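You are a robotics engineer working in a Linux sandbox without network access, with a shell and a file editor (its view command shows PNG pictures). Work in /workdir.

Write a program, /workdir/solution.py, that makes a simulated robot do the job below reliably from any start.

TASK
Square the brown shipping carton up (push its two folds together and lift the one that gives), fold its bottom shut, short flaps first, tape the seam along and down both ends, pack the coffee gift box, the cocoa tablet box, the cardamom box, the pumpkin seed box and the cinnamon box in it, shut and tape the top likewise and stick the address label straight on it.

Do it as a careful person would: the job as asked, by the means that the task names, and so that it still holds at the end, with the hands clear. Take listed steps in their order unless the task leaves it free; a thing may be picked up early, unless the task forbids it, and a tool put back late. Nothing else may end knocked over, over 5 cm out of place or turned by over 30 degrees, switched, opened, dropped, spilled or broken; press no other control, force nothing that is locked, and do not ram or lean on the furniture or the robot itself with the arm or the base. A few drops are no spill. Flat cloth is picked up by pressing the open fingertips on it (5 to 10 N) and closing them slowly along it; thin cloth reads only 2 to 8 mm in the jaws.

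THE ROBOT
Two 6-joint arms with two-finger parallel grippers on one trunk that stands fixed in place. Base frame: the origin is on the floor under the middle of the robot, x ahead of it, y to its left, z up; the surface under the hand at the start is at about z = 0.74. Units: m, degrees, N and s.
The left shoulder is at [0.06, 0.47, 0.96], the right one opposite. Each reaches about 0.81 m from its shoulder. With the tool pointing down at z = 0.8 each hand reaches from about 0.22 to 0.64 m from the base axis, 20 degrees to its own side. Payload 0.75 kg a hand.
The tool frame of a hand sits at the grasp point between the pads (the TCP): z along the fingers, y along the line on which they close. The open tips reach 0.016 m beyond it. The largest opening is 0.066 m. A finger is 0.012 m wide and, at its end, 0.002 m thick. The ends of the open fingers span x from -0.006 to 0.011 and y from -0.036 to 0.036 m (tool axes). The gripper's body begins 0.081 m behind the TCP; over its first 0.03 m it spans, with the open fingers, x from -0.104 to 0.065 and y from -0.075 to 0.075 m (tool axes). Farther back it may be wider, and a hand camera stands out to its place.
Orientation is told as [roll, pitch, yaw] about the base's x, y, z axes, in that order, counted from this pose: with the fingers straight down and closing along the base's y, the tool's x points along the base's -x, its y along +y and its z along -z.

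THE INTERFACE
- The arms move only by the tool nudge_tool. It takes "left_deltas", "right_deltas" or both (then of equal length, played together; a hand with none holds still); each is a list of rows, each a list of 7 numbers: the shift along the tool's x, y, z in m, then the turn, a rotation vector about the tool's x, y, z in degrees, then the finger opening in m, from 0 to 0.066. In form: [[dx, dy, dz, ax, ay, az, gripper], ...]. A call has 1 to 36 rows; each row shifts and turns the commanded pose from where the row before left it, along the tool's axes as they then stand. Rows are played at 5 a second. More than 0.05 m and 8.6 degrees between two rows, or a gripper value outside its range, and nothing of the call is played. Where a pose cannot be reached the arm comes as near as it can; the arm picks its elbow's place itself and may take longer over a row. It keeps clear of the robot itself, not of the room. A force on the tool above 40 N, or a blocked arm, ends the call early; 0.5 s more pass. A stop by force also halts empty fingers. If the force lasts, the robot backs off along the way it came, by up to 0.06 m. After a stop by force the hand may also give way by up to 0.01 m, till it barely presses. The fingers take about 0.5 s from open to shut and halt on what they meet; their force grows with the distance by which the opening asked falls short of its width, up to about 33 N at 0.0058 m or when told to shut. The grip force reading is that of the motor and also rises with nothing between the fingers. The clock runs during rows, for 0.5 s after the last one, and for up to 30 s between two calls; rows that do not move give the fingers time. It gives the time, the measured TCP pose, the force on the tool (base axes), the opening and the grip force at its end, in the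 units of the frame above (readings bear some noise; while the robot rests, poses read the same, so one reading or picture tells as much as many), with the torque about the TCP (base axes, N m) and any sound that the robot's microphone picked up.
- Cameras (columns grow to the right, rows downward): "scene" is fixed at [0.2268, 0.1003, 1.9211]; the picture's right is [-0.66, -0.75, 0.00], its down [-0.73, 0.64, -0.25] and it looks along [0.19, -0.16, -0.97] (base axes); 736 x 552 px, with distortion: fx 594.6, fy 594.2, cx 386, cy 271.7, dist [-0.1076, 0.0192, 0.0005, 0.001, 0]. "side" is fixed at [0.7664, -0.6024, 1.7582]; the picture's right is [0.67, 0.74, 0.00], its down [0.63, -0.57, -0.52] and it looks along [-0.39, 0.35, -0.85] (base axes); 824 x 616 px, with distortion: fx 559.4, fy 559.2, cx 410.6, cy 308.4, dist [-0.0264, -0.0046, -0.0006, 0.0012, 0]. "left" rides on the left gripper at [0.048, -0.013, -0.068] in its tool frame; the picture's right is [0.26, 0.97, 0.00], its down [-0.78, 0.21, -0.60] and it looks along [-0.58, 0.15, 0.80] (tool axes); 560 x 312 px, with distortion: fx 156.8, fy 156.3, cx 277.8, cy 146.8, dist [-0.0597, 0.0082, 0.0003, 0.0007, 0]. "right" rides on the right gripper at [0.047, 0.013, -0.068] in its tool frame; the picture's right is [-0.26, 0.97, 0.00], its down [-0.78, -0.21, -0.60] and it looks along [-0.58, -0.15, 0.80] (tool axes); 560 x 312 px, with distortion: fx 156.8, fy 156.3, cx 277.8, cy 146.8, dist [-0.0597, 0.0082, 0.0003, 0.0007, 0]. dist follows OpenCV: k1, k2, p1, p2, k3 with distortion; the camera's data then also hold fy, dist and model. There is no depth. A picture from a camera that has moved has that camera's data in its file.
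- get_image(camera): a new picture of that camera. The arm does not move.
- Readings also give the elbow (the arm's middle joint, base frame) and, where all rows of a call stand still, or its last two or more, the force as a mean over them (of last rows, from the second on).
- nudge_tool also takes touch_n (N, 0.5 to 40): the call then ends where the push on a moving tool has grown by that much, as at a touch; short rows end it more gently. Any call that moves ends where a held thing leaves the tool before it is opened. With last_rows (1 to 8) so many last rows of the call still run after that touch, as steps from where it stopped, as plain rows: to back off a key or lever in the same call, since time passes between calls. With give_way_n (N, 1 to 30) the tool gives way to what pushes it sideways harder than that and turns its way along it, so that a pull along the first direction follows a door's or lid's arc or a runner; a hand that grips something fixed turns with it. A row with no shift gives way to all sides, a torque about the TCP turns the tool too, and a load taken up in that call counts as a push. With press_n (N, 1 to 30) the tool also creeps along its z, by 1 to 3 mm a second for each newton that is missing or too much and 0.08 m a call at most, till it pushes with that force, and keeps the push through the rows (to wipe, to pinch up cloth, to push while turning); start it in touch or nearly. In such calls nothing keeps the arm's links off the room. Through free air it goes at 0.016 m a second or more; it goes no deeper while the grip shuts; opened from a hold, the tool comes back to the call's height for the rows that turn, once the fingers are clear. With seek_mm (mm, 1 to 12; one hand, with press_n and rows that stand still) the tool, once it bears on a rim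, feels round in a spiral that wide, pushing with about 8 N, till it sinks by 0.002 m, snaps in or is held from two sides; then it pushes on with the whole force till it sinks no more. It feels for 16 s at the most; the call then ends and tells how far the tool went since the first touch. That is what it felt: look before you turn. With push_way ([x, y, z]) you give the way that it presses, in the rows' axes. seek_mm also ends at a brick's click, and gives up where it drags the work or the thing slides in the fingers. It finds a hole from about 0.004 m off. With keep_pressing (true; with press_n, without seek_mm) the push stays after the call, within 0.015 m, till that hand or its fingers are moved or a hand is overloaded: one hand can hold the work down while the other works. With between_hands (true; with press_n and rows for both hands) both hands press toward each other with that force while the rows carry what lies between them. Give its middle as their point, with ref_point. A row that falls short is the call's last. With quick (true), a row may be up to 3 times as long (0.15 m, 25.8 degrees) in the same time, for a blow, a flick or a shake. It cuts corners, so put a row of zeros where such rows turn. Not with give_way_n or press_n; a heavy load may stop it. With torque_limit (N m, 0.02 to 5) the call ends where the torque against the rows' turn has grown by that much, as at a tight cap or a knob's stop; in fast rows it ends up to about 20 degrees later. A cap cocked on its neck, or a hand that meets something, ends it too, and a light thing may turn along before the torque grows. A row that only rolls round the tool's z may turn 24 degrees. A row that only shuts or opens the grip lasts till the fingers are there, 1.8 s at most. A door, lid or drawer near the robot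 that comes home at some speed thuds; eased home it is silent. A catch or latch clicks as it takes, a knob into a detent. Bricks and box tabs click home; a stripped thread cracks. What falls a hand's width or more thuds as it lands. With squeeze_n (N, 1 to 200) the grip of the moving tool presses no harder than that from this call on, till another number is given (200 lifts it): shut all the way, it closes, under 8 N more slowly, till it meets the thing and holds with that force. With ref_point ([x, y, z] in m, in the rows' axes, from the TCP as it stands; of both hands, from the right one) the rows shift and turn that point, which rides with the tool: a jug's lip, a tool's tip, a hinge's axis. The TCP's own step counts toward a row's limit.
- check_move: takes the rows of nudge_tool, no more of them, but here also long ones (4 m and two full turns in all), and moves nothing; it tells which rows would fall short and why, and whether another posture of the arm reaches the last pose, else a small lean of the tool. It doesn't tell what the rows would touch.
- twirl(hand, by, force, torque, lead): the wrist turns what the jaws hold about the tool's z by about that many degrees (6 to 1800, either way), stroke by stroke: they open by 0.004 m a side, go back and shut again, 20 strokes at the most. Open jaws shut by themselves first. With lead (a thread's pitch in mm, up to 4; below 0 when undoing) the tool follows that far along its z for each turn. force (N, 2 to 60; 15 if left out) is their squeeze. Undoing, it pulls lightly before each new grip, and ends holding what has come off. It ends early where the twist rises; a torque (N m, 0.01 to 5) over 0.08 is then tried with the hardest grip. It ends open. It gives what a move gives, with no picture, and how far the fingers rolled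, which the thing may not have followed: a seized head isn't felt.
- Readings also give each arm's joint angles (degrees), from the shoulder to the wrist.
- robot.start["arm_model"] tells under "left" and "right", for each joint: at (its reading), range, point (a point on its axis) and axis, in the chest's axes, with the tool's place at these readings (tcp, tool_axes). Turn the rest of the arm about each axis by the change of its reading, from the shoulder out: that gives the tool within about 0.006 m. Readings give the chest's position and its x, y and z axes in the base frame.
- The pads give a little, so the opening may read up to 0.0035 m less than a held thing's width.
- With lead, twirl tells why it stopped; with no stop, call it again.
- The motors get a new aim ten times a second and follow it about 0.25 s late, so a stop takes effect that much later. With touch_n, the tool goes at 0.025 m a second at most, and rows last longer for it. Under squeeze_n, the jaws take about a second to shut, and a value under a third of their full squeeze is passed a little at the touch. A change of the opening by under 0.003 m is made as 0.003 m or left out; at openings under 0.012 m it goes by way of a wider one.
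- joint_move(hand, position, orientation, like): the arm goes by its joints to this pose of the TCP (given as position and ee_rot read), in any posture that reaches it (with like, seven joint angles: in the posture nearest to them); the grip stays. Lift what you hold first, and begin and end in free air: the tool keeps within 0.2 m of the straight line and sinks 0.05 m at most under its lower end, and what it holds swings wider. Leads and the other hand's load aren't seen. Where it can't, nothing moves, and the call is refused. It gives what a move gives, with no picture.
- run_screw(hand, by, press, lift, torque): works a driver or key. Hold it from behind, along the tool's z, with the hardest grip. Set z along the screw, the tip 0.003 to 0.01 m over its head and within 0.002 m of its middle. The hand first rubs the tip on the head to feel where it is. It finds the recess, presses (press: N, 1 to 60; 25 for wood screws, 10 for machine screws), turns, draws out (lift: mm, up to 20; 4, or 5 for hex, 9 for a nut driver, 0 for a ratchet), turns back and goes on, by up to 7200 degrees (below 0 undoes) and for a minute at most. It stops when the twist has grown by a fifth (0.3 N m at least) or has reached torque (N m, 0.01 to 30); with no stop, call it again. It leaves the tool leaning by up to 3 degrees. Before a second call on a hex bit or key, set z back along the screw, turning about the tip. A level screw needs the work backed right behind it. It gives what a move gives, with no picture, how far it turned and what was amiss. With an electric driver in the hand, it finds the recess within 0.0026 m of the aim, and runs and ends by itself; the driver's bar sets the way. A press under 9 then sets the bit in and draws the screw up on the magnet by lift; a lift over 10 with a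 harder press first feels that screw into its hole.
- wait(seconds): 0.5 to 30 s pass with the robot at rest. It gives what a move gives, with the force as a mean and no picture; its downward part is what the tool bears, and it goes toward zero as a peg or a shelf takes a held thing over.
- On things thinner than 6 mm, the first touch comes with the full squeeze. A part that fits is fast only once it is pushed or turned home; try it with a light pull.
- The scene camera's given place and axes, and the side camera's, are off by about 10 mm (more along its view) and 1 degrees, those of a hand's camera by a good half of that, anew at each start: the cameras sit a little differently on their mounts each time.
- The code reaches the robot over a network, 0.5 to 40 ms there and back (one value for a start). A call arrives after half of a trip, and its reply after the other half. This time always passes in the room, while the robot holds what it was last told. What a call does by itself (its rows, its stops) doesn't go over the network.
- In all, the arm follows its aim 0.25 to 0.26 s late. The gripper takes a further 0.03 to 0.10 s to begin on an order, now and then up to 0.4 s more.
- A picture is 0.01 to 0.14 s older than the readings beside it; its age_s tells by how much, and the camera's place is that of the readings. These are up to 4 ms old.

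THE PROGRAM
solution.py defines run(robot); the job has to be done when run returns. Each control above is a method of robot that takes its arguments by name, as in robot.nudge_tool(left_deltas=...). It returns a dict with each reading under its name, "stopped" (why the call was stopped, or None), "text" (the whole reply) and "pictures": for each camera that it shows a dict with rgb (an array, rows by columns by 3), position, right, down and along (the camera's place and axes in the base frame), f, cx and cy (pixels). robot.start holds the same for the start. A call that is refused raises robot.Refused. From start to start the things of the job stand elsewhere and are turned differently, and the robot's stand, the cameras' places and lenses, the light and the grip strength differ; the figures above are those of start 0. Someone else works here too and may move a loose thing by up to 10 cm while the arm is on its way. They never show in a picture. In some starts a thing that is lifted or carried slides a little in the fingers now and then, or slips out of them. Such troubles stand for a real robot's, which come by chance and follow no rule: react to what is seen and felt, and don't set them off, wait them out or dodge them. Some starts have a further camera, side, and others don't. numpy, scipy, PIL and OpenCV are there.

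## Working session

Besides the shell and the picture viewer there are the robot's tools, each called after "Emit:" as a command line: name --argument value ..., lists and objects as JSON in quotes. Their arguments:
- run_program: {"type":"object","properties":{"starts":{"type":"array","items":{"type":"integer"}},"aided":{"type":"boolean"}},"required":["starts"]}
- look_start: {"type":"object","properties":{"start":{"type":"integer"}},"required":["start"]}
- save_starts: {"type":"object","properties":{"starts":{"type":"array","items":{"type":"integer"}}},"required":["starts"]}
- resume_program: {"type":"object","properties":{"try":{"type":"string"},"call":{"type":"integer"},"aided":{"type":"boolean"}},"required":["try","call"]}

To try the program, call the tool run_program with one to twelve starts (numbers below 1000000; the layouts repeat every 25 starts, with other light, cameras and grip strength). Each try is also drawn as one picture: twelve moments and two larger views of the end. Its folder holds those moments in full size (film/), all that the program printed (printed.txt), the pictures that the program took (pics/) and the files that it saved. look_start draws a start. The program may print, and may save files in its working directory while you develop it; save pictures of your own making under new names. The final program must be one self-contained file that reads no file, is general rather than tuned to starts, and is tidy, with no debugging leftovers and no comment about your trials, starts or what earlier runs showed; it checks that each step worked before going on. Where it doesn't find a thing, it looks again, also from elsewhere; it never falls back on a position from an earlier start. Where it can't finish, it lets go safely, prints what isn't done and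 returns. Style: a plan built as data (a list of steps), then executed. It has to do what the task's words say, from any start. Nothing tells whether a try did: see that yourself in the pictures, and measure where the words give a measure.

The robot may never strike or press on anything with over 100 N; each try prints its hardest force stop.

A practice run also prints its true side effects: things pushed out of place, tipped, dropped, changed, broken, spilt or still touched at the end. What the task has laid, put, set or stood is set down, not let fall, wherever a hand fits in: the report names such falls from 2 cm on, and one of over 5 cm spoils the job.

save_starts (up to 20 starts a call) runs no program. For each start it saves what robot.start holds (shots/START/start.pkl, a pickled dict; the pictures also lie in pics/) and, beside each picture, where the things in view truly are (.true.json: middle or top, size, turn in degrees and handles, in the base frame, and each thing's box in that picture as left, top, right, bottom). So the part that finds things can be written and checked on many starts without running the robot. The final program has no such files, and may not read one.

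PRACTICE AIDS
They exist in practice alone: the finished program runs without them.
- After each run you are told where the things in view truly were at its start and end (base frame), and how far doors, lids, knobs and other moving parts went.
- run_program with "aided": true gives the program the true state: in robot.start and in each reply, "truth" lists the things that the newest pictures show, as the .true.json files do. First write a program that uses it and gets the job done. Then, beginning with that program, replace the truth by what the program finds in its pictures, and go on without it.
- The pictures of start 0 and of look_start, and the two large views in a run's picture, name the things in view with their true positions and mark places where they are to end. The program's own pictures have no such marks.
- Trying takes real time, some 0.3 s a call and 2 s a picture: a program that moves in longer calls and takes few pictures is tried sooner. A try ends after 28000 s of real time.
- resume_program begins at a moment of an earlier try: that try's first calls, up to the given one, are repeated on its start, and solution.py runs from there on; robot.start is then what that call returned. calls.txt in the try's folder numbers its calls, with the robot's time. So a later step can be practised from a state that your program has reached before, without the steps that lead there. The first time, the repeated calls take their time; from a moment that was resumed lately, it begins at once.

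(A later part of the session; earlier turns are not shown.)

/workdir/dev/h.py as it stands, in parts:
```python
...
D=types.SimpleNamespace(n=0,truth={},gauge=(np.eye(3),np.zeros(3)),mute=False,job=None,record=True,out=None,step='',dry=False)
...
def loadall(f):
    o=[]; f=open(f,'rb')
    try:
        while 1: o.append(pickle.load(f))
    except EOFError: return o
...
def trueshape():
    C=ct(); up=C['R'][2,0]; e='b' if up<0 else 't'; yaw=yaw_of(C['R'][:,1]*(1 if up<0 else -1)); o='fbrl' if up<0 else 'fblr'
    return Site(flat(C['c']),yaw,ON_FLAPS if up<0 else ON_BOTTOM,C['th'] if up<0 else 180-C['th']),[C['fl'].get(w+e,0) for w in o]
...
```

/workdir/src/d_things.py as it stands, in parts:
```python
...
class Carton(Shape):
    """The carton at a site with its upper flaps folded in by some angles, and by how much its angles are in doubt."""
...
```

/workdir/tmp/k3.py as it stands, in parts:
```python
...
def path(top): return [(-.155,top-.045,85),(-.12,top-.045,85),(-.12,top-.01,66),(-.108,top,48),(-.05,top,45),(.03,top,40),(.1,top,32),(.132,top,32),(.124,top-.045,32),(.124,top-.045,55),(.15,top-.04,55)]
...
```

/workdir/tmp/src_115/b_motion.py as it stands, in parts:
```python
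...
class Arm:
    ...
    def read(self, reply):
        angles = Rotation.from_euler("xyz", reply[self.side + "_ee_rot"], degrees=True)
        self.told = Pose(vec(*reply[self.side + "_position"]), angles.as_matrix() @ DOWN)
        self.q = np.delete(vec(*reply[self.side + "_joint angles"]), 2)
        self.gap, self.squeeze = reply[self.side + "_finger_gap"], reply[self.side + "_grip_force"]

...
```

```bash
cd /workdir; cat dev/h.py; cat tools/brief.py; cat tools/full.sh; ls runs | tail -8
```

```text
"""development harness: builds src into one module, logs, records replies, checkpoints the job"""
import sys,glob,pickle,os,copy,types,time,json,traceback
_src=''.join(open(f).read() for f in sorted(glob.glob('/workdir/src/*.py')))
_path='/workdir/tmp/lib_%d.py'%os.getpid() if os.getcwd()=='/workdir' else os.path.abspath('lib.py')
if os.getcwd()!='/workdir': open(_path,'w').write(_src)
else:
    import linecache; linecache.cache[_path]=(len(_src),None,_src.splitlines(True),_path)
lib=types.ModuleType('lib'); sys.modules['lib']=lib; exec(compile(_src,_path,'exec'),lib.__dict__)
from lib import *
sys.path.insert(0,'/workdir/dev')
from truth import carton_truth,gun_truth
np.set_printoptions(precision=4,suppress=True,linewidth=200)
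D=types.SimpleNamespace(n=0,truth={},gauge=(np.eye(3),np.zeros(3)),mute=False,job=None,record=True,out=None,step='',dry=False)
def log(*a):
    if D.out: print(*a,file=D.out); return
    with open('log.txt','a') as f: print(*a,file=f)
lib.log=log; lib.DRY=False
def mm(v): return (np.asarray(v)*1000).round(0).astype(int)
lib.mm=mm
def loadall(f):
    o=[]; f=open(f,'rb')
    try:
        while 1: o.append(pickle.load(f))
    except EOFError: return o
def pack(r):
    r=dict(r); r['pictures']={k:{**p,'rgb':cv2.imencode('.png',p['rgb'])[1]} for k,p in r.get('pictures',{}).items()}; return r
def unpack(r):
    r=dict(r); r['pictures']={k:{**p,'rgb':cv2.imdecode(p['rgb'],1)} for k,p in r.get('pictures',{}).items()}; return r
def take(r):
    if 'truth' in r:
        T={t['name'].replace('brown shipping ',''):t for t in r['truth']}; has=any('flap' in k or 'wall' in k for k in T)
        D.truth={**{k:v for k,v in D.truth.items() if not(has and 'carton' in k)},**{k:v for k,v in T.items() if has or 'carton' not in k}}; D.stale=not has
_call=Rig.call
def call(s,name,**kw):
    D.n+=1; k=len(s.sounds)
    try: r=_call(s,name,**kw)
    except s.robot.Refused as e:
        log('REFUSED',D.n,name,str(e)[:100])
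        if D.record: pickle.dump((D.n,name,None),open('replies.pkl','ab'))
        raise
    take(r)
    if 'left_position' in r: D.F=[vec(*r[k+'_contact_force']).round().astype(int) for k in SIDES]
    if D.record: pickle.dump((D.n,name,pack(r)),open('replies.pkl','ab'))
    if r.get('stopped'): log('STOP',D.n,r['stopped'][:90])
    if [x for x in s.sounds[k:] if not(D.mute and x=='rip')]: log('SND',D.n,*s.sounds[k:])
    if 'out of reach' in r['text']: log('REACH',D.n)
    return r
Rig.call=call
Rig.__getstate__=lambda s:{k:v for k,v in s.__dict__.items() if k!='robot'}
def mark(name,step=None):
    if D.record: pickle.dump((D.n,name,step,pickle.dumps((D.job,D.gauge,D.truth))),open('marks.pkl','ab'))
    log('MARK',D.n,name)
lib.mark=mark
def restore(robot,run,call):
    n,name,step,blob=[m for m in loadall('/workdir/runs/%s/marks.pkl'%run) if m[0]==call][-1]
    D.job,D.gauge,D.truth=pickle.loads(blob); D.n=n; D.job.rig.robot=robot
    if type(robot).__name__=='Mock': robot.dry(D.job)
    return step
def setgauge():
    C=carton_truth(D.truth); c=D.job.carton
    if C: R=rot_z(c.yaw-yaw_of(C['R'][:,0])); D.gauge=R,c.centre-R@flat(C['t'])
def mine(p): return D.gauge[0]@vec(*p)+D.gauge[1]
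def ct():
    C=carton_truth(D.truth)
    if C: C.update(R=D.gauge[0]@C['R'],t=mine(C['t']),c=mine(C['c']))
    return C
def angles(tag=''):
    if D.dry: return
    C=ct()
    if not C: return log(tag,D.n,'no truth')
    R=C['R']; up=abs(R[2,0])>.7
    log(tag,D.n,'STALE'*getattr(D,'stale',0),'th=%.0f'%C['th'],'c' if up else 'o',mm(C['c' if up else 't']),'yaw=%.1f'%yaw_of(R[:,1 if up else 0]),'tilt=%.0f'%np.degrees(np.arccos(abs(R[2,0 if up else 2]))),'roll=%.0f'%np.degrees(np.arccos(-R[2,0])),*['%s=%.0f'%(k,v) for k,v in sorted(C['fl'].items(),key=lambda kv:kv[0][::-1]) if abs(v)>3],'lag',*[mm(a.lag) for a in D.job.rig.arms.values()])
lib.angles=angles
def forces(tag=''): log(tag,D.n,*[x for a,F in zip(D.job.rig.arms.values(),D.F) for x in('|',mm(a.tips),'lag',mm(a.lag),'F',F)])
lib.forces=forces
def snap(cam,tag=''):
    r=D.job.rig.call('get_image',camera=cam); cv2.imwrite('im%03d_%s_%s.png'%(D.n,tag,cam),r['pictures'][cam]['rgb'][:,:,::-1])
lib.snap=snap
def stepname(step):
    f=getattr(step,'func',step); k=getattr(step,'keywords',{})
    return f.__name__+('_'+k['name'][:4] if 'name' in k else '')
def logged(step,key,skip=None):
    def go(job,*a):
        if skip and skip(key): return
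        name=stepname(step); mark(name,key); t0=time.process_time()
        try: step(job,*a)
        except Trouble as e: log('TROUBLE',D.n,name,e); angles('at'); D.troubles+=1; raise
        except Exception: log('CRASH',D.n,traceback.format_exc()[-700:]); D.troubles+=99; raise
        if name=='survey': setgauge(); calib(job)
        angles('done %.0fs'%(time.process_time()-t0))
        if name==D.upto: mark('end',key and (key[0],key[1]+1)); raise Halt()
    return go
class Halt(BaseException): pass
def drive(robot,source=None,upto=None,most=3):
    """run PLAN from its start or from the mark source=(run, call); gives up after so many troubles"""
    D.upto=upto; D.troubles=0; first=[(0,0)]
    if source: first[0]=restore(robot,*source); job=D.job
    else: job=D.job=Job(robot); take(robot.start); D.record and pickle.dump((0,'start',pack(robot.start)),open('replies.pkl','ab'))
    lib.PLAN=[(n,[logged(st,(i,j),lambda key:key<first[0]) for j,st in enumerate(steps)]) for i,(n,steps) in enumerate(PLAN)]
    lib.survey=lib.PLAN[0][1][0]; rv=logged(review,None); lg=logged(let_go,None)
    def again(job): first[0]=(0,0) if not source else (first[0][0],0); rv(job)
    def leave(job):
        lg(job)
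        if D.troubles>=most: raise Halt()
    lib.review=again; lib.let_go=leave; lib.print=lambda *a:(print(*a),log('PRINT',*a))
    try: log('PRINT','The carton is done' if all(carry_out(job,steps) for _,steps in lib.PLAN) else 'Not done')
    except Halt: pass
class Replay:
    """gives back the recorded replies of a run"""
    class Refused(Exception): pass
    def __init__(s,run,call=0):
        s.R={n:(name,r) for n,name,r in loadall('/workdir/runs/%s/replies.pkl'%run)}; s.start=unpack(s.R[0][1]) if 0 in s.R else None; s.n=call; D.record=False; D.out=sys.stdout; D.n=call
    def __getattr__(s,name):
        def f(**kw):
            s.n+=1
            while s.R[s.n][0]!=name: s.n+=1
            if s.R[s.n][1] is None: raise s.Refused()
            return unpack(s.R[s.n][1])
        return f
def montage(ims,cols,name='m',scale=1):
    h=max(i.shape[0] for i in ims); w=max(i.shape[1] for i in ims); ims=list(ims)+[np.zeros((1,1,3),np.uint8)]*(-len(ims)%cols)
    P=[cv2.copyMakeBorder(np.uint8(i),0,h-i.shape[0],0,w-i.shape[1],0) for i in ims]
    M=np.vstack([np.hstack(P[i:i+cols]) for i in range(0,len(P),cols)])
    cv2.imwrite('/workdir/tmp/%s.png'%name,cv2.resize(M,None,fx=scale,fy=scale,interpolation=cv2.INTER_AREA)[:,:,::-1])
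def draw(V,S,k=1):
    im=cv2.resize(np.uint8(V.rgb),None,fx=k,fy=k,interpolation=cv2.INTER_CUBIC); V.place()
    for sh in S:
        e=Sighting(V,sh,3)
        if not len(e.found): continue
        ok=np.zeros(len(e.found),bool); ok[e.found]=np.abs(e.misses())<1.2
        for p,o in zip(V.project(e.points()),ok): cv2.circle(im,tuple(((p+.5)*k).astype(int)),int(k>1),(0,255,0) if o else (255,0,255),-1)
    return im
lib.draw=draw
def calib(job):
    o=[]
    for n,sh in job.loose.items():
        t=D.truth.get(n) or D.truth.get('red '+n)
        if t:
            p=mine(t['handles'][0] if 'gun' in n else t['centre']); o.append('%s %s %.1f'%(n[:4],mm(sh.value[:2]-p[:2]),wrap(sh.yaw-t['yaw']-(0 if 'gun' in n else 90)-yaw_of(D.gauge[0][:,0]),180)))
    log('  gauge',mm(mine((.45,0,0))-vec(.45,0,0))[:2],'%.2f'%yaw_of(D.gauge[0][:,0]),'edge %.3f'%job.near_edge,*o)
    for a in job.rig.arms.values(): log('  ',a.side,a.offsets.value.round(1),mm(a.seat.value[:3]),a.seat.value[3:5].round(1),mm(a.mount.value[:3]))
def report(job,shape,views,sightings):
    C=ct(); v=shape.value; e=''
    if C:
        up=abs(C['R'][2,0])>.7; e='err %s yaw %.1f th %.1f'%(mm(v[:2]-C['c' if up else 't'][:2]),wrap(v[2]-yaw_of(C['R'][:,1 if up else 0]),180),v[3]-C['th'])
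    log('  seen',D.n,mm(v[:2]),v[2:].round(0).astype(int),e,'match',*['%.2f'%match([s]) for s in sightings])
    if D.record: cv2.imwrite('fit%03d.jpg'%D.n,np.vstack([cv2.resize(draw(views[0],[shape]),(560,420))]+[draw(V,[shape]) for V in views[1:]])[:,:,::-1])
lib.report=report
def seen(job,name,view):
    sh=job.loose[name]; t=D.truth.get(name) or D.truth.get('red '+name); e=''
    if t: p=mine(t['handles'][0] if 'gun' in name else t['centre']); e='err %s %.1f'%(mm(sh.value[:2]-p[:2]),wrap(sh.yaw-t['yaw']-(0 if 'gun' in name else 90)-yaw_of(D.gauge[0][:,0]),180))
    log('  over',D.n,name[:4],mm(sh.value[:2]),'%.0f'%sh.yaw,e)
    if D.record: cv2.imwrite('fit%03d.jpg'%D.n,draw(view,[sh],2)[:,:,::-1])
lib.seen=seen
def confirmed(job,name,view,merit):
    if merit<.7 or view.arm: log('  confirm',D.n,name[:4],'hand' if view.arm else 'scene','%.2f'%merit)
lib.confirmed=confirmed
def keep(view):
    if D.record: cv2.imwrite('tape%03d.jpg'%D.n,np.uint8(view.rgb)[:,:,::-1])
lib.keep=keep
def truegun():
    """roller and axes of the gun in the right hand"""
    t=gun_truth(D.truth)
    if not t or D.dry: return None,None
    d=D.gauge[0]@t['d']; z=-D.job.rig.right.pose.R[:,2]; z=unit(z-d*(d@z)); G=np.c_[d,np.cross(z,d),z]@rot_z(-10.2)
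    return mine(t['h'])+G@ROLLER,G
def inhand(tag=''):
    r,G=truegun(); a=D.job.rig.right; P=a.pose
    if r is not None: log(tag,D.n,'roller in hand',mm((r-P.p)@P.R),'turn',rotvec(P.R.T@G@DOWN@rot_z(180)).round(1),'gap',a.gap,'lag',mm(a.lag),a.q.round(0).astype(int))
lib.inhand=inhand
def rolled(tag,want):
    r,G=truegun(); C=ct(); a=D.job.rig.right; site=D.job.site
    if r is None or not C: return
    t=heading(yaw_of(C['R'][:,1])); t=t*np.sign(t@site.along); M=np.array([t,np.cross(t,Z),Z]); x=-G[:,0]
    log(tag,D.n,'want',mm(want[:2]),want[2],'true',mm(M@(r-C['c'])),'al %.0f'%np.degrees(np.arctan2(x[2],x@t)),'ax',np.degrees(M@G[:,2])[[0,2]].round().astype(int),'lag',mm(M@a.lag),'slid',mm(M@(C['c']-site.centre))[:2],'%.1f'%wrap(yaw_of(t)-site.yaw),'fl',*['%.0f'%v for k,v in sorted(C['fl'].items()) if k[0] in 'fb' and v>20],'rips',D.job.rig.sounds.count('rip'))
lib.rolled=rolled; D.mute=True
def boxlog(name,arm,tag):
    if D.dry: return
    t=D.truth.get(name); C=ct(); site=D.job.site; M=np.array([site.along,site.across,Z]); o=[]
    if t:
        c=mine(t['centre']); P=arm.pose
        o=['hand',mm((c-P.p)@P.R),'tilt',t.get('tilt')]+(['at',mm(M@(c-site.centre-FLOOR*Z)),'yaw %.0f'%wrap(t['yaw']-90+yaw_of(D.gauge[0][:,0])-site.yaw,180)] if tag!='lifted' else [])
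    if C and tag not in('lifted','over'): o+=['slid',mm(M@(C['c']-site.centre))[:2],*['%s=%.0f'%(k,v) for k,v in C['fl'].items() if k[1]=='t' and abs(v)>3]]
    log('  ',name[:4],tag,D.n,*o,'lag',mm(M@arm.lag),'gap',arm.gap)
lib.boxlog=boxlog
def labellog(tag):
    if D.dry: return
    t=D.truth.get('address label'); f=D.truth.get('label feeder'); a=D.job.rig.left; site=D.job.site; M=np.array([site.along,site.across,Z])
    if t: c=mine(t['centre']); log('  label',tag,D.n,'hand',mm((c-a.tips)@a.pose.R),'site',mm(M@(c-site.at(0,0,LONG_HINGE))),'yaw',t['yaw'],'tilt',t['tilt'],'z',t['foot_top_z'],'size',t['size'],'feeder',f and (mm(f['centre'][:2]),f['yaw']),'gap',a.gap,'lag',mm(a.lag),mm(D.job.rig.right.lag))
    else: log('  label',tag,'unseen')
lib.labellog=labellog
exec(open('/workdir/dev/clash.py').read())
def views_at(run,call,count=3):
    """job and the last pictures up to that call, offline"""
    run=os.path.basename(glob.glob('/workdir/runs/%s*'%run)[0]); D.record=False; D.out=sys.stdout
    n0=max(m[0] for m in loadall('/workdir/runs/%s/marks.pkl'%run) if m[0]<call); restore(None,run,n0); job=D.job
    RR=[x for x in loadall('/workdir/runs/%s/replies.pkl'%run) if n0<x[0]<=call and x[2]]; want=[n for n,k,r in RR if k=='get_image'][-count:]; V=[]
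    for n,k,r in RR:
        take(r)
        if 'left_position' in r:
            for a in job.rig.arms.values(): a.read(r)
        if n in want: (cam,p),=unpack(r)['pictures'].items(); V.append(job.eyes.view(cam,p))
    return job,V
def trueshape():
    C=ct(); up=C['R'][2,0]; e='b' if up<0 else 't'; yaw=yaw_of(C['R'][:,1]*(1 if up<0 else -1)); o='fbrl' if up<0 else 'fblr'
    return Site(flat(C['c']),yaw,ON_FLAPS if up<0 else ON_BOTTOM,C['th'] if up<0 else 180-C['th']),[C['fl'].get(w+e,0) for w in o]
def wedgelog():
    if D.dry: return
    C=ct(); site=D.job.site; a=D.job.rig.right
    if not C: return
    t=heading(yaw_of(C['R'][:,1])); t=t*np.sign(t@site.along); M=np.array([t,np.cross(t,Z),Z])
    log('   right tips',mm(M@(a.tips-C['c'])-SHORT_HINGE*Z),'lag',mm(M@a.lag),'slid',mm(M@(C['c']-site.centre))[:2],'%.1f'%wrap(yaw_of(t)-site.yaw))
lib.wedgelog=wedgelog
"""python tools/brief.py run [context lines]"""
import sys,glob,re,os
ctx=int(sys.argv[2]) if len(sys.argv)>2 else 6
for d in sorted(sum((glob.glob('/workdir/runs/%s*'%r) for r in sys.argv[1].split(',')),[]),key=lambda d:(d.split('_')[0],int(d.split('start')[-1]))):
    if not os.path.exists(d+'/log.txt'): print(d,'no log'); continue
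    L=[re.sub(r' +',' ',l.rstrip().replace('np.float64','').replace(' tilt=0','')).replace('[ ','[') for l in open(d+'/log.txt')]
    print('==',os.path.basename(d)); step=''; ev=[]; shown=-1
    for i,l in enumerate(L):
        if l.startswith('MARK'): step=l.split()[2]; at=l.split()[1]
        elif l.startswith(('TROUBLE','CRASH')):
            if ev: print('  ','; '.join(ev)); ev=[]
            print('  @',step,at)
            for x in L[max(i-ctx,shown+1):i+(12 if l[0]=='C' else 2)]:
                if not x.startswith('MARK'): print('    ',x[:165])
            shown=i+1
        elif l.startswith(('STOP','REFUSED','REACH')) or l.startswith('SND') and not(l.endswith('snap') and 'tape' in step): ev.append('%s:%s'%(step,re.sub(r'stopped in |the force on the tool passed its limit at|\(the read.*','',l)[:70]))
        elif l.startswith(('PRINT Not','PRINT The','PRINT While')): ev.append(l[6:50])
        elif l.startswith('lid') and float(l.split()[-1])<.85 and int(l.split()[1])>9: ev.append(l[:12])
        elif l.startswith(' confirm') and 'hand' in l and float(l.split()[-1])<.68: ev.append(l)
        elif l.startswith(' orange') and min(map(float,l[l.index('[')+1:l.index(']')].split()))<.11: ev.append(l)
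        elif l.startswith('label'): ev.append(re.sub(r'(\.\d\d)\d+',r'\1',l))
    print('  ','; '.join(ev),'| last',step)
#!/bin/bash
printf "exec(open('/workdir/dev/h.py').read())\ndef run(robot): drive(robot,most=${1:-3})\n" > /workdir/solution.py
116_start22
116_start4
117_start0
117_start1
117_start21
117_start23
117_start5
117_start7
```

```bash
cd /workdir; cat runs/117_start5/log.txt | cut -c1-170
```

```text
MARK 0 survey
  confirm 4 tape scene 0.00
  confirm 4 addr scene 0.00
  confirm 4 coff scene 0.05
  confirm 4 card scene 0.00
  confirm 4 pump scene 0.11
  confirm 4 cinn scene 0.22
  confirm 4 coco scene 0.17
  gauge [-5  2] -0.06 edge 0.314 tape [4 2] 0.8 addr [-1 -2] 0.1 coff [ 0 -3] 1.9 card [ 0 -2] -0.1 pump [-1  4] 0.2 cinn [-2  2] -0.6 coco [ 0 -1] -2.1
   left [ 0.4  0.1  0.1 -1.4  1.7 -2.3] [ 2  1 -2] [0.  0.2] [-2  1 -2]
   right [ 0.2 -0.2  0.1 -0.4  0.9 -0.7] [-3  2 -3] [-0.   0.1] [-2  2  4]
done 23s 31 STALE th=2 o [493 156 742] yaw=2.3 tilt=0 roll=90 lag [-1  0  4] [-2  1  2]
MARK 31 make_room
done 0s 31 STALE th=2 o [493 156 742] yaw=2.3 tilt=0 roll=90 lag [-1  0  4] [-2  1  2]
MARK 31 open_carton
push 39 | [473 278 738] lag [ 6 27 -6] F [-2 22 -2] | [ 493 -134  743] lag [ 17 -30  -7] F [ -6 -25  -2]
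lift 40 | [474 277 739] lag [ 4 18 -6] F [ 4 12 -2] | [ 490 -124  803] lag [ 13 -23  -7] F [  1 -12  -2]
wide 41 | [479 136 797] lag [ 0  5 -3] F [-7  7  0] | [ 494 -121  894] lag [ 4 -3  4] F [7 2 1]
wide 41  th=99 o [499  18 773] yaw=2.2 tilt=15 roll=90 lag [ 0  5 -3] [ 4 -3  4]
  seen 47 [492 139] [ 2 31  0  0  0  0] err [0 0] yaw -0.1 th 0.6 match 0.87 0.73 0.90
  seen 47 [492 140] [2 3 0 0 0 0] err [0 1] yaw 0.1 th -27.3 match 0.76 0.53 0.40
done 3s 47  th=31 o [492 139 742] yaw=1.9 tilt=0 roll=90 lag [ 1 -3 -2] [-3  0  0]
MARK 47 stand_carton_up
pinch 0.0000 51  th=24 o [497 144 742] yaw=0.5 tilt=0 roll=90 lag [-1 -2 -2] [ 3 -4  2]
TROUBLE 51 stand_carton_up the flap is not between the fingers
at 51  th=24 o [497 144 742] yaw=0.5 tilt=0 roll=90 lag [-1 -2 -2] [ 3 -4  2]
PRINT Trouble: the flap is not between the fingers
MARK 51 let_go
done 0s 58 STALE th=24 o [497 144 742] yaw=0.5 tilt=0 roll=90 lag [-1  1  0] [-5 -2  2]
MARK 58 review
  seen 62 [497 144] [ 0 24  0  0  0  0] err [0 0] yaw -0.1 th 0.0 match 0.90 0.76 0.94
  seen 62 [497 144] [ 0 24  0  0  0  0] err [0 0] yaw -0.1 th 0.0 match 0.90 0.76 0.94
  seen 62 [497 144] [ 0 24  0  0  0  0] err [0 0] yaw -0.1 th 0.1 match 0.90 0.76 0.94
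done 5s 63 STALE th=24 o [497 144 742] yaw=0.5 tilt=0 roll=90 lag [-3  2 -1] [-6 -3  3]
MARK 63 make_room
done 0s 63 STALE th=24 o [497 144 742] yaw=0.5 tilt=0 roll=90 lag [-3  2 -1] [-6 -3  3]
MARK 63 open_carton
done 0s 63 STALE th=24 o [497 144 742] yaw=0.5 tilt=0 roll=90 lag [-3  2 -1] [-6 -3  3]
MARK 63 stand_carton_up
pinch 0.0026 66  th=13 o [528 163 799] yaw=2.1 tilt=26 roll=64 bb=-5 lag [-3  2 -2] [-4 -1 -7]
hang [390  30   0] 67  th=42 c [386  70 902] yaw=96.3 tilt=11 roll=11 lag [-4  1 -2] [-3  0  7]
up 0.004 71  th=35 c [392  56 876] yaw=97.8 tilt=0 roll=0 lag [-4  1 -2] [-2  1 15]
  seen 77 [328 -13] [85 13  0  2  0  2] err [-64 -69] yaw -12.4 th -22.7 match 0.29 0.07 0.00
  seen 77 [417 -58] [100  38   1   8  -1   3] err [  25 -113] yaw 2.0 th 3.1 match 0.24 0.36 0.28
  seen 77 [466 139] [ 9 32  0  0  0  0] err [74 83] yaw -89.3 th -3.3 match 0.24 0.30 0.25
TROUBLE 77 stand_carton_up the carton does not look as it should
at 77  th=35 c [392  55 876] yaw=97.9 tilt=0 roll=0 lag [-1  0 -1] [-4  0  0]
PRINT Trouble: the carton does not look as it should
MARK 77 let_go
done 0s 84  th=35 c [392  55 876] yaw=98.1 tilt=0 roll=0 lag [-1  1  0] [-3  3 -3]
MARK 84 review
  seen 88 [465 143] [ 8 12  0  0  0  0] err [73 88] yaw -89.6 th -23.7 match 0.19 0.26 0.18
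  seen 88 [489   4] [12 17  0  0  0  0] err [ 97 -52] yaw -85.6 th -18.0 match 0.09 0.30 0.16
  seen 88 [466 138] [ 8 33  0  0  0  0] err [74 83] yaw -89.4 th -2.0 match 0.24 0.29 0.24
TROUBLE 88 review the carton does not look as it should
at 88  th=35 c [392  55 876] yaw=97.9 tilt=0 roll=0 lag [-2 -1 -1] [-4 -1 -2]
PRINT Trouble: the carton does not look as it should
MARK 88 let_go
done 0s 95  th=35 c [392  55 876] yaw=98.1 tilt=0 roll=0 lag [-2 -2 -1] [-4  0 -1]
```

```bash
cd /workdir; cat src/b_motion.py
```

```text
# --------------------------------------------------------------------------- arms

SIDES = ("left", "right")
JOINT_MIN = vec(-175, -104, 2, -175, -105, -175)
JOINT_MAX = vec(175, 70, 178, 175, 126, 175)
ELBOW = vec(0.06, 0, 0.3)  # from the shoulder, with the upper arm upright
FOREARM = 0.3
HAND = 0.1997  # from the wrist to the tool's centre point
REACH = 0.565  # the wrist is kept this near to the shoulder
FRICTION = vec(0.15, 0.8, 0.36, 0.12, 0.17, 0.2)  # how far each joint trails its command
SAG_WRIST = vec(0, 2.7, 0.8, 0, 0, 0)  # how far it sags for each metre of lever to the wrist
SAG_HAND = vec(0, 0.7, 1.0, 1.8, 1.5, 0)  # and from there to the fingers
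GIVE = vec(0.32, 0.32, 0.17, 0.72, 0.3, 3)  # how far it gives for each newton metre
ROWS_PER_CALL = 36
Posture = namedtuple("Posture", "q gap", defaults=(OPEN,))
PARKED = Posture((-30, -40, 120, 0, 90, 0))  # out of the scene camera's view of the table


def hand_blocks(gap):
    """Fingers, then the body of a hand, in the tool's axes."""
    fingers = [span((-wide, way * gap / 2, start), (wide, way * (gap / 2 + thick), end)) for way in (1, -1)
               for wide, thick, start, end in ((0.011, 0.008, 0, TIP), (0.019, 0.018, -0.025, 0), (0.029, 0.028, -0.08, -0.025))]
    return np.array(fingers + [span((-0.025, -0.075, -0.107), (0.025, 0.075, -0.081)),
                               span((-0.113, -0.023, -0.145), (-0.04, 0.023, -0.098)),
                               span((0.03, -0.03, -0.1), (0.065, 0.03, -0.075)),
                               span((-0.045, -0.03, -0.235), (0.035, 0.03, -0.1))])


def hand_at(pose):
    return placed(hand_blocks(pose.gap), pose.p, pose.R)


def link_block(start, end, across, half):
    return block((start + end) / 2, aim(end - start, y=across), (half, half, norm(end - start) / 2 + half))


class Arm:
    """One arm: its kinematics, its readings and what it has been told."""

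    def __init__(self, side):
        self.side = side
        self.sign = 1 if side == "right" else -1
        self.shoulder = vec(0.06, -0.47 * self.sign, 0.96)
        self.offsets = Guess([0] * 6, [1.5, 1, 1.5, 2.5, 2.5, 2.5])  # of the joints from their readings
        self.seat = Guess([0] * 6, [0.007, 0.007, 0.004, 0.25, 0.25, 0.01])  # shift and tilt of the shoulder
        self.mount = Guess([0] * 6, [0.004, 0.004, 0.006, 0.6, 0.6, 0.6])  # shift and turn of the hand camera
        self.told = self.q = self.gap = self.squeeze = None  # as read
        self.goal_q = self.goal_gap = None  # where it is meant to be
        self.sent = None  # the commanded pose that brings it there
        self.way = np.zeros(6)  # in which sense each joint moved last
        self.trim = np.zeros(6)  # what a load adds to the joints' sag
        self.adrift = False  # whether the robot's command may differ from the one sent

    def read(self, reply):
        angles = Rotation.from_euler("xyz", reply[self.side + "_ee_rot"], degrees=True)
        self.told = Pose(vec(*reply[self.side + "_position"]), angles.as_matrix() @ DOWN)
        self.q = np.delete(vec(*reply[self.side + "_joint angles"]), 2)
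        self.gap, self.squeeze = reply[self.side + "_finger_gap"], reply[self.side + "_grip_force"]

    @property
    def pose(self):
        return self.corrected(self.told, self.q)

    @property
    def goal(self):
        return self.pose_at(self.goal_q, self.goal_gap)

    @property
    def tips(self):
        return self.pose.p + TIP * self.pose.R[:, 2]

    @property
    def lag(self):
        """How far the tool stands off its goal, which is how hard it presses."""
        return self.pose.p - self.goal.p

    def ideal(self, q):
        """Elbow, wrist and tool points from the shoulder, the tool's axes and the joints' axes of a faultless arm."""
        s = self.sign
        turret = rot_z(s * q[0])
        forearm = turret @ rot_y(q[1] + q[2])
        twisted = forearm @ rot_z(s * q[3])
        R = twisted @ rot_y(q[4]) @ rot_z(s * q[5])
        elbow = turret @ rot_y(q[1]) @ ELBOW
        wrist = elbow + FOREARM * forearm[:, 2]
        axes = np.array([s * Z, turret[:, 1], turret[:, 1], s * forearm[:, 2], twisted[:, 1], s * R[:, 2]])
        return np.array([elbow, wrist, wrist + HAND * R[:, 2]]), R, axes

    def links(self, q):
        """Elbow, wrist and tool points and the tool's axes when the joints read q."""
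        points, R, _ = self.ideal(q + self.offsets.value)
        tilt = rotation(self.seat.value[3:])
        return points @ tilt.T + self.shoulder + self.seat.value[:3], tilt @ R

    def pose_at(self, q, gap=None):
        points, R = self.links(q)
        return Pose(points[2], R, gap)

    def corrected(self, told, q):
        (points, R, _), real = self.ideal(q), self.pose_at(q)
        return Pose(real.p + told.p - self.shoulder - points[2], real.R @ R.T @ told.R)

    def blocks(self, q, gap):
        """The hand's blocks, then forearm and upper arm."""
        (elbow, wrist, tool), R = self.links(q)
        across = heading(self.sign * q[0] + 90)
        return np.vstack([hand_at(Pose(tool, R, gap)),
                          [link_block(elbow, wrist, across, 0.033), link_block(self.shoulder, elbow, across, 0.04)]])

    def reach(self, pose):
        return norm(pose.p - HAND * pose.R[:, 2] - self.shoulder - self.seat.value[:3])

    def strain(self, pose):
        return max(self.reach(pose) - REACH, 0)

    def eased(self, pose):
        """The pose, leaned about its fingertips as far toward the shoulder as it takes to reach it."""
        if self.reach(pose) <= REACH:
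            return pose
        fingers, length = pose.R[:, 2], HAND + TIP
        tips = pose.p + TIP * fingers
        ray = tips - self.shoulder - self.seat.value[:3]
        most = np.arccos(min((ray @ ray + length ** 2 - REACH ** 2) / (2 * norm(ray) * length), 1))
        lean = np.degrees(np.arccos(fingers @ unit(ray)) - most)
        return tips_at(tips, rotation(lean * unit(np.cross(fingers, ray))) @ pose.R, pose.gap)

    def joints_for(self, pose, near=None):
        """Joint readings for the pose, with the wrist nearest to near or least twisted; None if it is too far away."""
        s, tilt = self.sign, rotation(self.seat.value[3:])
        w = (pose.p - HAND * pose.R[:, 2] - self.shoulder - self.seat.value[:3]) @ tilt
        upper, slant = norm(ELBOW), np.degrees(np.arctan2(ELBOW[0], ELBOW[2]))
        c = (w @ w - upper ** 2 - FOREARM ** 2) / (2 * upper * FOREARM)
        if abs(c) > 1:
            return None
        bend = np.degrees(np.arccos(c))
        lean = np.degrees(np.arctan2(np.hypot(w[0], w[1]), w[2])
                          - np.arctan2(FOREARM * sin(bend), upper + FOREARM * c))
        M = (tilt @ rot_z(yaw_of(w)) @ rot_y(lean + bend)).T @ pose.R
        twist, roll = yaw_of(M[:, 2]), yaw_of((-M[2, 0], M[2, 1]))
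        pitch = np.degrees(np.arccos(np.clip(M[2, 2], -1, 1)))
        arm = (s * yaw_of(w), lean - slant, bend + slant)
        both = (vec(*arm, s * twist, pitch, s * roll), vec(*arm, s * twist + 180, -pitch, s * roll + 180))
        return min((wrap(q - self.offsets.value) for q in both),
                   key=lambda q: abs(q[3]) + 10 * max(-35 - q[4], 0) if near is None else np.abs(wrap(q - near))[3:].sum())

    def along_line(self, start, end, q, count):
        """Joint readings from q on, in so many steps along the straight way between two poses."""
        angles = [q]
        for share in np.arange(1, count + 1) / count:
            angles.append(self.joints_for(between(start, end, share), angles[-1]))
            require(within_limits(angles[-1]), f"the {self.side} arm cannot follow the way to {end.p.round(2)}")
        return np.array(angles)

    def ways_along(self, path):
        """With the wrist bent either way: how far the joints keep off their limits along the poses, and the first posture."""
        path = [self.eased(pose) for pose in path]
        q = self.joints_for(path[0])
        for angles in ([q], [self.joints_for(path[0], wrap(q + (0, 0, 0, 180, -2 * q[4], 180)))]):
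            for pose in path[1:]:
                angles.append(angles[-1] + wrap(self.joints_for(pose, angles[-1]) - angles[-1]))
            yield np.minimum(angles - JOINT_MIN, JOINT_MAX - angles)[:, 3:].min(), Posture(tuple(angles[0]), path[0].gap)

    def start_of(self, path):
        return max(self.ways_along(path))[1]

    def can_reach(self, pose, margin=4, reach=0.585):
        return self.reach(pose) < reach and within_limits(self.joints_for(pose), margin)

    def pushing(self, pose, force):
        """The pose to aim at so that the fingertips push with that force when they are held in the pose."""
        q = self.joints_for(self.eased(pose), self.goal_q)
        (elbow, wrist, tool), R, axes = self.ideal(q)
        levers = tool + TIP * R[:, 2] - np.array([0 * Z, 0 * Z, elbow, wrist, wrist, wrist])
        return self.pose_at(q + GIVE * (np.cross(axes, levers) @ force), pose.gap)

    def command_for(self, q, way):
        """The pose to command so that the soft joints come to rest at q."""
        (elbow, wrist, tool), _, axes = self.ideal(q)
        hubs = np.array([0 * Z, 0 * Z, elbow, wrist, wrist, wrist])
        lift = SAG_WRIST * np.cross(axes, wrist - hubs)[:, 2] + SAG_HAND * np.cross(axes, tool - wrist)[:, 2]
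        points, R, _ = self.ideal(np.clip(q + lift + FRICTION * way + self.trim, JOINT_MIN + 0.5, JOINT_MAX - 0.5))
        return Pose(self.shoulder + points[2], R)

    def row_to(self, q, gap):
        """The next row of a nudge, which takes the arm on to the joint angles q."""
        self.way = np.clip(self.way + (q - self.goal_q) / 0.15, -1, 1)
        self.goal_q, self.goal_gap = q, gap
        new, old = self.command_for(q, self.way), self.sent
        shift, turn = old.R.T @ (new.p - old.p), rotvec(old.R.T @ new.R)
        shift *= min(1, 0.049 / max(norm(shift), 1e-9))
        turn *= min(1, 8.5 / max(norm(turn), 1e-9))
        self.sent = Pose(old.p + old.R @ shift, old.R @ rotation(turn))
        return [*map(float, shift), *map(float, turn), float(np.clip(gap, 0, OPEN))]

    def rest_where_it_is(self, gap, stopped=True):
        """A hand that was stopped is commanded to the pose at which it stands; the other one keeps the command that holds it."""
        self.goal_q, self.goal_gap, self.adrift = self.q, gap, True
        self.sent = self.told if stopped else self.command_for(self.q, self.way)


def within_limits(q, margin=0):
    return q is not None and bool((q > JOINT_MIN + margin).all() and (q < JOINT_MAX - margin).all())


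class Rig:
    """Moves both arms along paths of poses."""

    def __init__(self, robot):
        self.robot = robot
        self.arms = {side: Arm(side) for side in SIDES}
        self.left, self.right = self.arms.values()
        self.sounds = []
        for arm in self.arms.values():
            arm.read(robot.start)
            arm.rest_where_it_is(OPEN)

    def call(self, name, **arguments):
        reply = getattr(self.robot, name)(**arguments)
        if "left_position" in reply:
            for arm in self.arms.values():
                arm.read(reply)
        for heard in re.findall(r"heard: (.*)", reply["text"]):
            self.sounds += re.findall(r"\w+", heard)
        for side in re.findall(r"(left|right) hand out of reach", reply["text"]):
            self.arms[side].adrift = True
        return reply

    def anchor(self, side):
        """Tell an arm in free air its pose outright, as rows only ever add to the pose commanded before."""
        arm = self.arms[side]
        if arm.adrift or np.abs(arm.goal_q - arm.q).max() > 8:
            pose = arm.command_for(arm.goal_q, arm.way)
            angles = Rotation.from_matrix(pose.R @ DOWN).as_euler("xyz", degrees=True)
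            try:
                self.call("joint_move", hand=side, position=pose.p.tolist(), orientation=angles.tolist(),
                          like=np.insert(arm.goal_q, 2, 0).tolist())
                arm.sent, arm.adrift = pose, False
            except self.robot.Refused:
                pass

    def leap(self, arm, posture):
        """Go to a posture through a straight wrist, where rows would leave open which way it bends."""
        arm.goal_q = vec(*posture.q)
        self.anchor(arm.side)
        require(np.abs(arm.goal_q - arm.q).max() < 15, f"the {arm.side} arm has not come to its posture")

    def plan(self, paths, step, turn, by_joints):
        """Joint angles and finger openings, row by row, for paths that both arms follow together."""
        rows = {side: [] for side in paths}
        here = {side: (self.arms[side].goal, self.arms[side].goal_q) for side in paths}
        for index in range(max(map(len, paths.values()))):
            legs, count = {}, 1
            for side, path in paths.items():
                arm, (start, q0) = self.arms[side], here[side]
                end = path[min(index, len(path) - 1)]
                if isinstance(end, Posture):
                    end, q1 = arm.pose_at(vec(*end.q), end.gap), vec(*end.q)
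                else:
                    end = arm.eased(Pose(*(old if new is None else new for old, new in zip(start, end))))
                    q1 = arm.joints_for(end)
                require(not by_joints or within_limits(q1), f"the {side} arm cannot reach {end.p.round(2)}")
                samples = [arm.pose_at(q) for q in np.linspace(q0, q1, 13)] if by_joints else [start, end]
                pace = max(max(norm(b.p - a.p) / step, norm(rotvec(a.R.T @ b.R)) / turn)
                           for a, b in zip(samples, samples[1:]))
                count = max(count, int(np.ceil(max(pace * (len(samples) - 1), by_joints and np.abs(q1 - q0).max() / 12))))
                legs[side] = start, end, q0, q1
            for count in (count, 2 * count, 3 * count):
                parts = {side: np.linspace(q0, q1, count + 1) if by_joints else self.arms[side].along_line(start, end, q0, count)
                         for side, (start, end, q0, q1) in legs.items()}
                fastest = max(np.abs(np.diff(part, axis=0)).max() for part in parts.values())
                if fastest < 16:
                    break
            require(fastest < 60, "a wrist cannot follow its way")
            for side, (_, end, _, _) in legs.items():
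                rows[side] += [(q, end.gap) for q in parts[side][1:]]
                here[side] = end, parts[side][-1]
        return rows

    def play(self, rows):
        """Play planned rows; returns why the robot stopped, or None."""
        while len(next(iter(rows.values()))):
            deltas = {side + "_deltas": [self.arms[side].row_to(*row) for row in part[:ROWS_PER_CALL]]
                      for side, part in rows.items()}
            stopped, done = self.call("nudge_tool", **deltas)["stopped"], ROWS_PER_CALL
            if stopped:
                at = re.search(r"row (\d+)", stopped)
                done = min(int(at.group(1)) if at else done, len(next(iter(deltas.values()))))
                for side, part in rows.items():
                    self.arms[side].rest_where_it_is(part[max(done - 1, 0)][1], f"({side} hand)" in stopped or len(rows) == 1)
                if "left the tool" not in stopped:
                    return stopped
                rows = {side: part[:done] + part[max(done - 1, 0):] for side, part in rows.items()}
            rows = {side: part[done:] for side, part in rows.items()}
        return None

    def move(self, left=None, right=None, step=0.025, turn=6, rest=1, by_joints=False):
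        """Move to a pose or through a list of poses, by at most step and turn a row, and rest some rows."""
        paths = {side: path if isinstance(path, list) else [path]
                 for side, path in zip(SIDES, (left, right)) if path is not None}
        rows = self.plan(paths, step, turn, by_joints)
        return self.play({side: part + part[-1:] * rest for side, part in rows.items()})

    def swing(self, left=None, right=None):
        """Move through free air by the joints."""
        stopped = self.move(left, right, step=0.04, turn=8, rest=2, by_joints=True)
        require(not stopped, f"an arm was stopped on its way: {stopped}")
        for side, path in zip(SIDES, (left, right)):
            if path is not None:
                self.anchor(side)

    def move_one(self, arm, path, **pace):
        return self.move(**{arm.side: path}, **pace)

    def swing_one(self, arm, path):
        self.swing(**{arm.side: path})

    def follow(self, pairs, **pace):
        """Move both hands through a list of pairs of poses."""
        return self.move(*map(list, zip(*pairs)), **pace)

    def back_off(self, distance, gap=None):
        self.move(*(backed(arm.goal, distance, gap) for arm in self.arms.values()))

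    def grip(self, rest=4, **gaps):
        self.move(**{side: Pose(None, None, gap) for side, gap in gaps.items()}, rest=rest)

    def settle(self, *sides, tries=2):
        """In free air, take out what the arms stand off their goals."""
        for side in sides or SIDES:
            self.anchor(side)
        for _ in range(tries):
            rows = {}
            for side in sides or SIDES:
                arm = self.arms[side]
                error = arm.goal_q - arm.q
                if norm(arm.lag) > 0.0015 or np.abs(error[3:]).max() > 0.7:
                    arm.trim = np.clip(arm.trim + error, -4, 4)
                    arm.way = np.where(np.abs(error) > 0.12, np.sign(error), arm.way)
                    rows[side] = [(arm.goal_q, arm.goal_gap)] * 2
            if rows:
                self.play(rows)
```

```bash
cd /workdir; grep -n "inspect(\|glance(" src/*.py | cut -c1-220; du -sh runs; ls runs | wc -l; df -h /workdir | tail -1; cat src/g_fold.py
```

```text
src/e_job.py:47:    def inspect(self, *shapes, far=0.12, turn=32):
src/e_job.py:65:    def glance(self, flaps=SHUT):
src/f_square.py:39:    job.inspect(Carton(end, wall_doubt=0))
src/f_square.py:89:    job.inspect(*(Carton(Site(origin + outward * axes[:, 0], yaw, LYING, angle), wall_doubt=12) for angle in (24, 6)))
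src/f_square.py:133:    job.inspect(*(Carton(site._replace(opening=angle), wall_doubt=8) for angle in (30, 45)), Carton(job.site))
src/f_square.py:171:    job.inspect(*(Carton(square._replace(opening=angle), wall_doubt=8) for angle in (87, 70)))
src/g_fold.py:59:    view = job.inspect(Carton(site, SHORTS_IN))
src/g_fold.py:78:    job.inspect(Carton(end, flaps), Carton(start, flaps))
src/g_fold.py:122:    view = job.glance()
src/h_tape.py:92:        views = self.job.glance(), self.job.eyes.look("left")
src/h_tape.py:173:    job.glance()
src/h_tape.py:226:    view, site = job.glance(), job.site
src/i_pack.py:40:    job.inspect(*(Carton(site, UP if site.level == ON_BOTTOM else SHUT) for site in (end, start)))
src/i_pack.py:128:    view = job.glance(UP)
src/i_pack.py:171:    view = job.glance((0, 88, 90, 90))
src/j_label.py:57:    view = job.glance()
src/j_label.py:92:    view, site = job.glance(), job.site
src/z_plan.py:54:    job.inspect(*shapes, far=0.18, turn=44)
4.8G	runs
167
/dev/vda        252G  7.4G   74G  10% /


# --------------------------------------------------------------------------- folding flaps

WORK_SITE = Site(vec(0.42, -0.03, 0), 157, ON_FLAPS)
TRAPPED = 104  # so far the left hand goes to hold the back flap down


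def on_flap(hinge, outward, angle, radius, off):
    """A point so far off the outer face of a flap that is folded in by that angle."""
    return hinge + radius * (Z * cos(angle) - outward * sin(angle)) + (off + SHEET / 2) * (outward * cos(angle) + Z * sin(angle))


def on_short_flap(site, way, angle, radius, pitch, off=0, across=0, gap=0):
    """Fingertips on the short flap at the left hand's end (way 1) or at the right hand's (way -1)."""
    point = on_flap(site.at(way * LENGTH / 2, across, SHORT_HINGE), way * site.along, angle, radius,
                    off + 0.005 * abs(sin(pitch - angle)))
    return tips_at(point, pointing(yaw_of(-way * site.along), pitch, -1), gap)


def come_down_to(rig, poses, height=0.06):
    rig.swing(*(pose and shifted(pose, height * Z) for pose in poses))
    rig.move(*poses)
    rig.settle(*(side for side, pose in zip(SIDES, poses) if pose))


def card_shows(view, site, alongs, acrosses):
    """Whether the view has card at those places in the carton's upper opening, as far as they are in sight."""
    points = np.array([site.at(along, across, LONG_HINGE) for along, across in grid(alongs, acrosses)])
    points = points[view.shows(points)]
    log('lid', len(points), len(points) and evidence(view, "card", points[None])[0])
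    return len(points) < 10 or evidence(view, "card", points[None])[0] > 0.65


def fold_bottom_short_flaps(job):
    """Fold both short flaps in, and then far down into the carton so that they stay level."""
    rig, site = job.rig, job.site

    def astride(angle, off=0):
        """One finger stays outside the front flap and so keeps the carton square."""
        return [on_short_flap(site, way, angle, 0.065, 70, off, -WIDTH / 2, 0.03) for way in (1, -1)]

    def midway(angle, radius, pitch, off=0):
        return [on_short_flap(site, way, angle, radius, pitch, off) for way in (1, -1)]

    come_down_to(rig, astride(0, 0.025))
    rig.follow([astride(angle) for angle in (0, 15, 30, 45, 60, 75, 88)], step=0.006)
    angles('in')
    rig.follow([astride(angle) for angle in (70, 50, 30, 15)], step=0.012)
    rig.back_off(0.07)
    angles('out')
    come_down_to(rig, midway(30, 0.06, 68, 0.012))
    stroke = [midway(*stage) for stage in ((50, 0.06, 72), (70, 0.06, 78), (90, 0.055, 82), (110, 0.05, 86),
                                           (140, 0.045, 92), (160, 0.045, 98), (175, 0.045, 103), (190, 0.045, 104))]
    rig.follow(stroke, step=0.007)
    angles('deep')
    rig.follow(stroke[4::-1], step=0.012)
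    rig.back_off(0.08)
    view = job.inspect(Carton(site, SHORTS_IN))
    require(all(card_shows(view, job.site, way * np.arange(0.05, 0.066, 0.005), np.arange(-0.05, 0.051, 0.005)) for way in (1, -1)),
            "a short flap has sprung back")


def pinching_long_flaps(site, up, gap):
    return [Pose(site.at(way * along, way * WIDTH / 2, up), aim(-Z * cos(tilt) - site.along * sin(tilt), x=way * site.along), gap)
            for way, along, tilt in ((1, 0.042, 30), (-1, 0.03, 0))]


def move_carton(job, site):
    """Carry the carton by its long flaps to the site, unless it stands there or these are folded already."""
    rig, start, end, flaps = job.rig, job.site, job.room_for(site), job.carton.flaps
    if (norm(end.centre - start.centre) < 0.012 and abs(end.yaw - start.yaw) < 4) or flaps[:2].max() > 10:
        return
    pinch_flaps(rig, partial(pinching_long_flaps, start))
    rig.follow([pinching_long_flaps(Site(v[:3], v[3], site.level), 0.129, 0)
                for v in np.linspace((*start.centre, start.yaw), (*end.centre, end.yaw), 6)], step=0.012, turn=5)
    set_down(rig, partial(pinching_long_flaps, end))
    job.inspect(Carton(end, flaps), Carton(start, flaps))
    require(norm(job.site.centre - end.centre) < 0.03 and abs(job.site.yaw - end.yaw) < 8, "the carton has not come to its place")


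def leaning(site, back, out):
    """The left hand's axes, with its wrist by these angles toward the robot's end of the seam and toward the back wall."""
    return aim(-Z - tan(back) * site.along - tan(out) * site.across, y=site.across)


def on_long_flaps(site, angle, along, off=0):
    """The left fingertips on the back flap, so far along the seam, and the right ones on the middle of the front flap."""
    back, front = (on_flap(site.at(at, way * WIDTH / 2, LONG_HINGE), way * site.across, angle, 0.06, off + 0.003)
                   for way, at in ((1, along), (-1, 0)))
    return (tips_at(back, leaning(site, 35, np.interp(angle, (0, 45, 90), (28, 22, 10))), 0),
            tips_at(front, pointing(site.yaw - 90, 56), 0))


def on_seam(site, up, along=0, across=0, gap=0.05, back=48, out=0):
    """The left fingertips on both sides of the seam."""
    return tips_at(site.at(along, across, LONG_HINGE + up), leaning(site, back, out), gap)


def lid_shows(view, site, way):
    """Whether the back flap (way 1) or the front one (way -1) covers the gap between the short flaps."""
    return card_shows(view, site, np.arange(-0.025, 0.026, 0.005), way * np.arange(0.015, 0.066, 0.005))


def fold_long_flaps(job, along=0):
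    """Fold both long flaps down, and leave the left hand holding them; it may be holding the back one already."""
    rig, site = job.rig, job.site
    held = TRAPPED if norm(rig.left.tips - site.at(0, 0, LONG_HINGE)) < 0.12 else 0
    back, front = on_long_flaps(site, 0, along, 0.024)
    come_down_to(rig, (None if held else back, front))
    rig.follow([(on_long_flaps(site, max(angle, held), along)[0], on_long_flaps(site, angle, along)[1])
                for angle in (0, 15, 30, 45, 60, 75, 90, 100)], step=0.006)
    angles('long')
    aside, along = tips_at(site.at(along / 2 - 0.035, -0.045, LONG_HINGE - 0.015), pointing(site.yaw - 90, 56), 0), max(along, 0.03)
    rig.move(on_seam(site, -0.015, along, 0.02, 0, 40, 10), aside, step=0.006)
    rig.move(left=on_seam(site, -0.005, along, 0, 0.05, 44, 10), step=0.006, rest=3)
    rig.move(left=on_seam(site, -0.022, along), step=0.006)
    rig.move(right=backed(aside, 0.12), step=0.015)
    rig.move(left=on_seam(site, -0.027, along), step=0.006)
    log('tips',mm(rig.left.tips-site.at(along,0,LONG_HINGE)))
    rig.swing(right=PARKED)
    view = job.glance()
    require(view and abs(rig.left.tips[2] - site.level - LONG_HINGE) < 0.012 and all(lid_shows(view, job.site, way) for way in (1, -1)),
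            "the long flaps do not lie flat")
```

```bash
cd /workdir; cat > tmp/collect_insp.py <<'EOF'
exec(open('/workdir/dev/h.py').read())
import re
cases=[]
for d in sorted(glob.glob('runs/11[3-7]_*')):
    if not os.path.exists(d+'/marks.pkl'): continue
    run=os.path.basename(d); M=loadall(d+'/marks.pkl'); RR=loadall(d+'/replies.pkl'); R={n:(k,r) for n,k,r in RR}
    for a,b in zip(M,M[1:]):
        if a[1] not in ('stand_carton_up','square_carton','open_carton','roll_carton','fold_bottom_short_flaps'): continue
        n=b[0]
        if n==a[0] or not all(R.get(n-i,(0,))[0]=='get_image' for i in range(3)): continue
        try: job,gauge,truth=pickle.loads(b[3])
        except Exception as e: print(run,'old',e); break
        V=[]
        for i in (2,1,0):
            (cam,p),=R[n-i][1]['pictures'].items(); V.append((cam,p))
        if [v[0] for v in V]!=['scene','left','right']: continue
        D.job,D.gauge,D.truth=job,gauge,truth
        if a[1]=='stand_carton_up':
            s,f=trueshape(); val=Carton(s,f)
        else: val=job.carton
        cases.append((run,a[1],n,b[3],V,val.level,val.value.copy()))
print(len(cases))
pickle.dump(cases,open('tmp/insp_cases.pkl','wb'))
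EOF
python tmp/collect_insp.py; ls -la tmp/insp_cases.pkl
```

```text
106
-rw-r--r-- 1 agent agent 112975764 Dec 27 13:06 tmp/insp_cases.pkl
```

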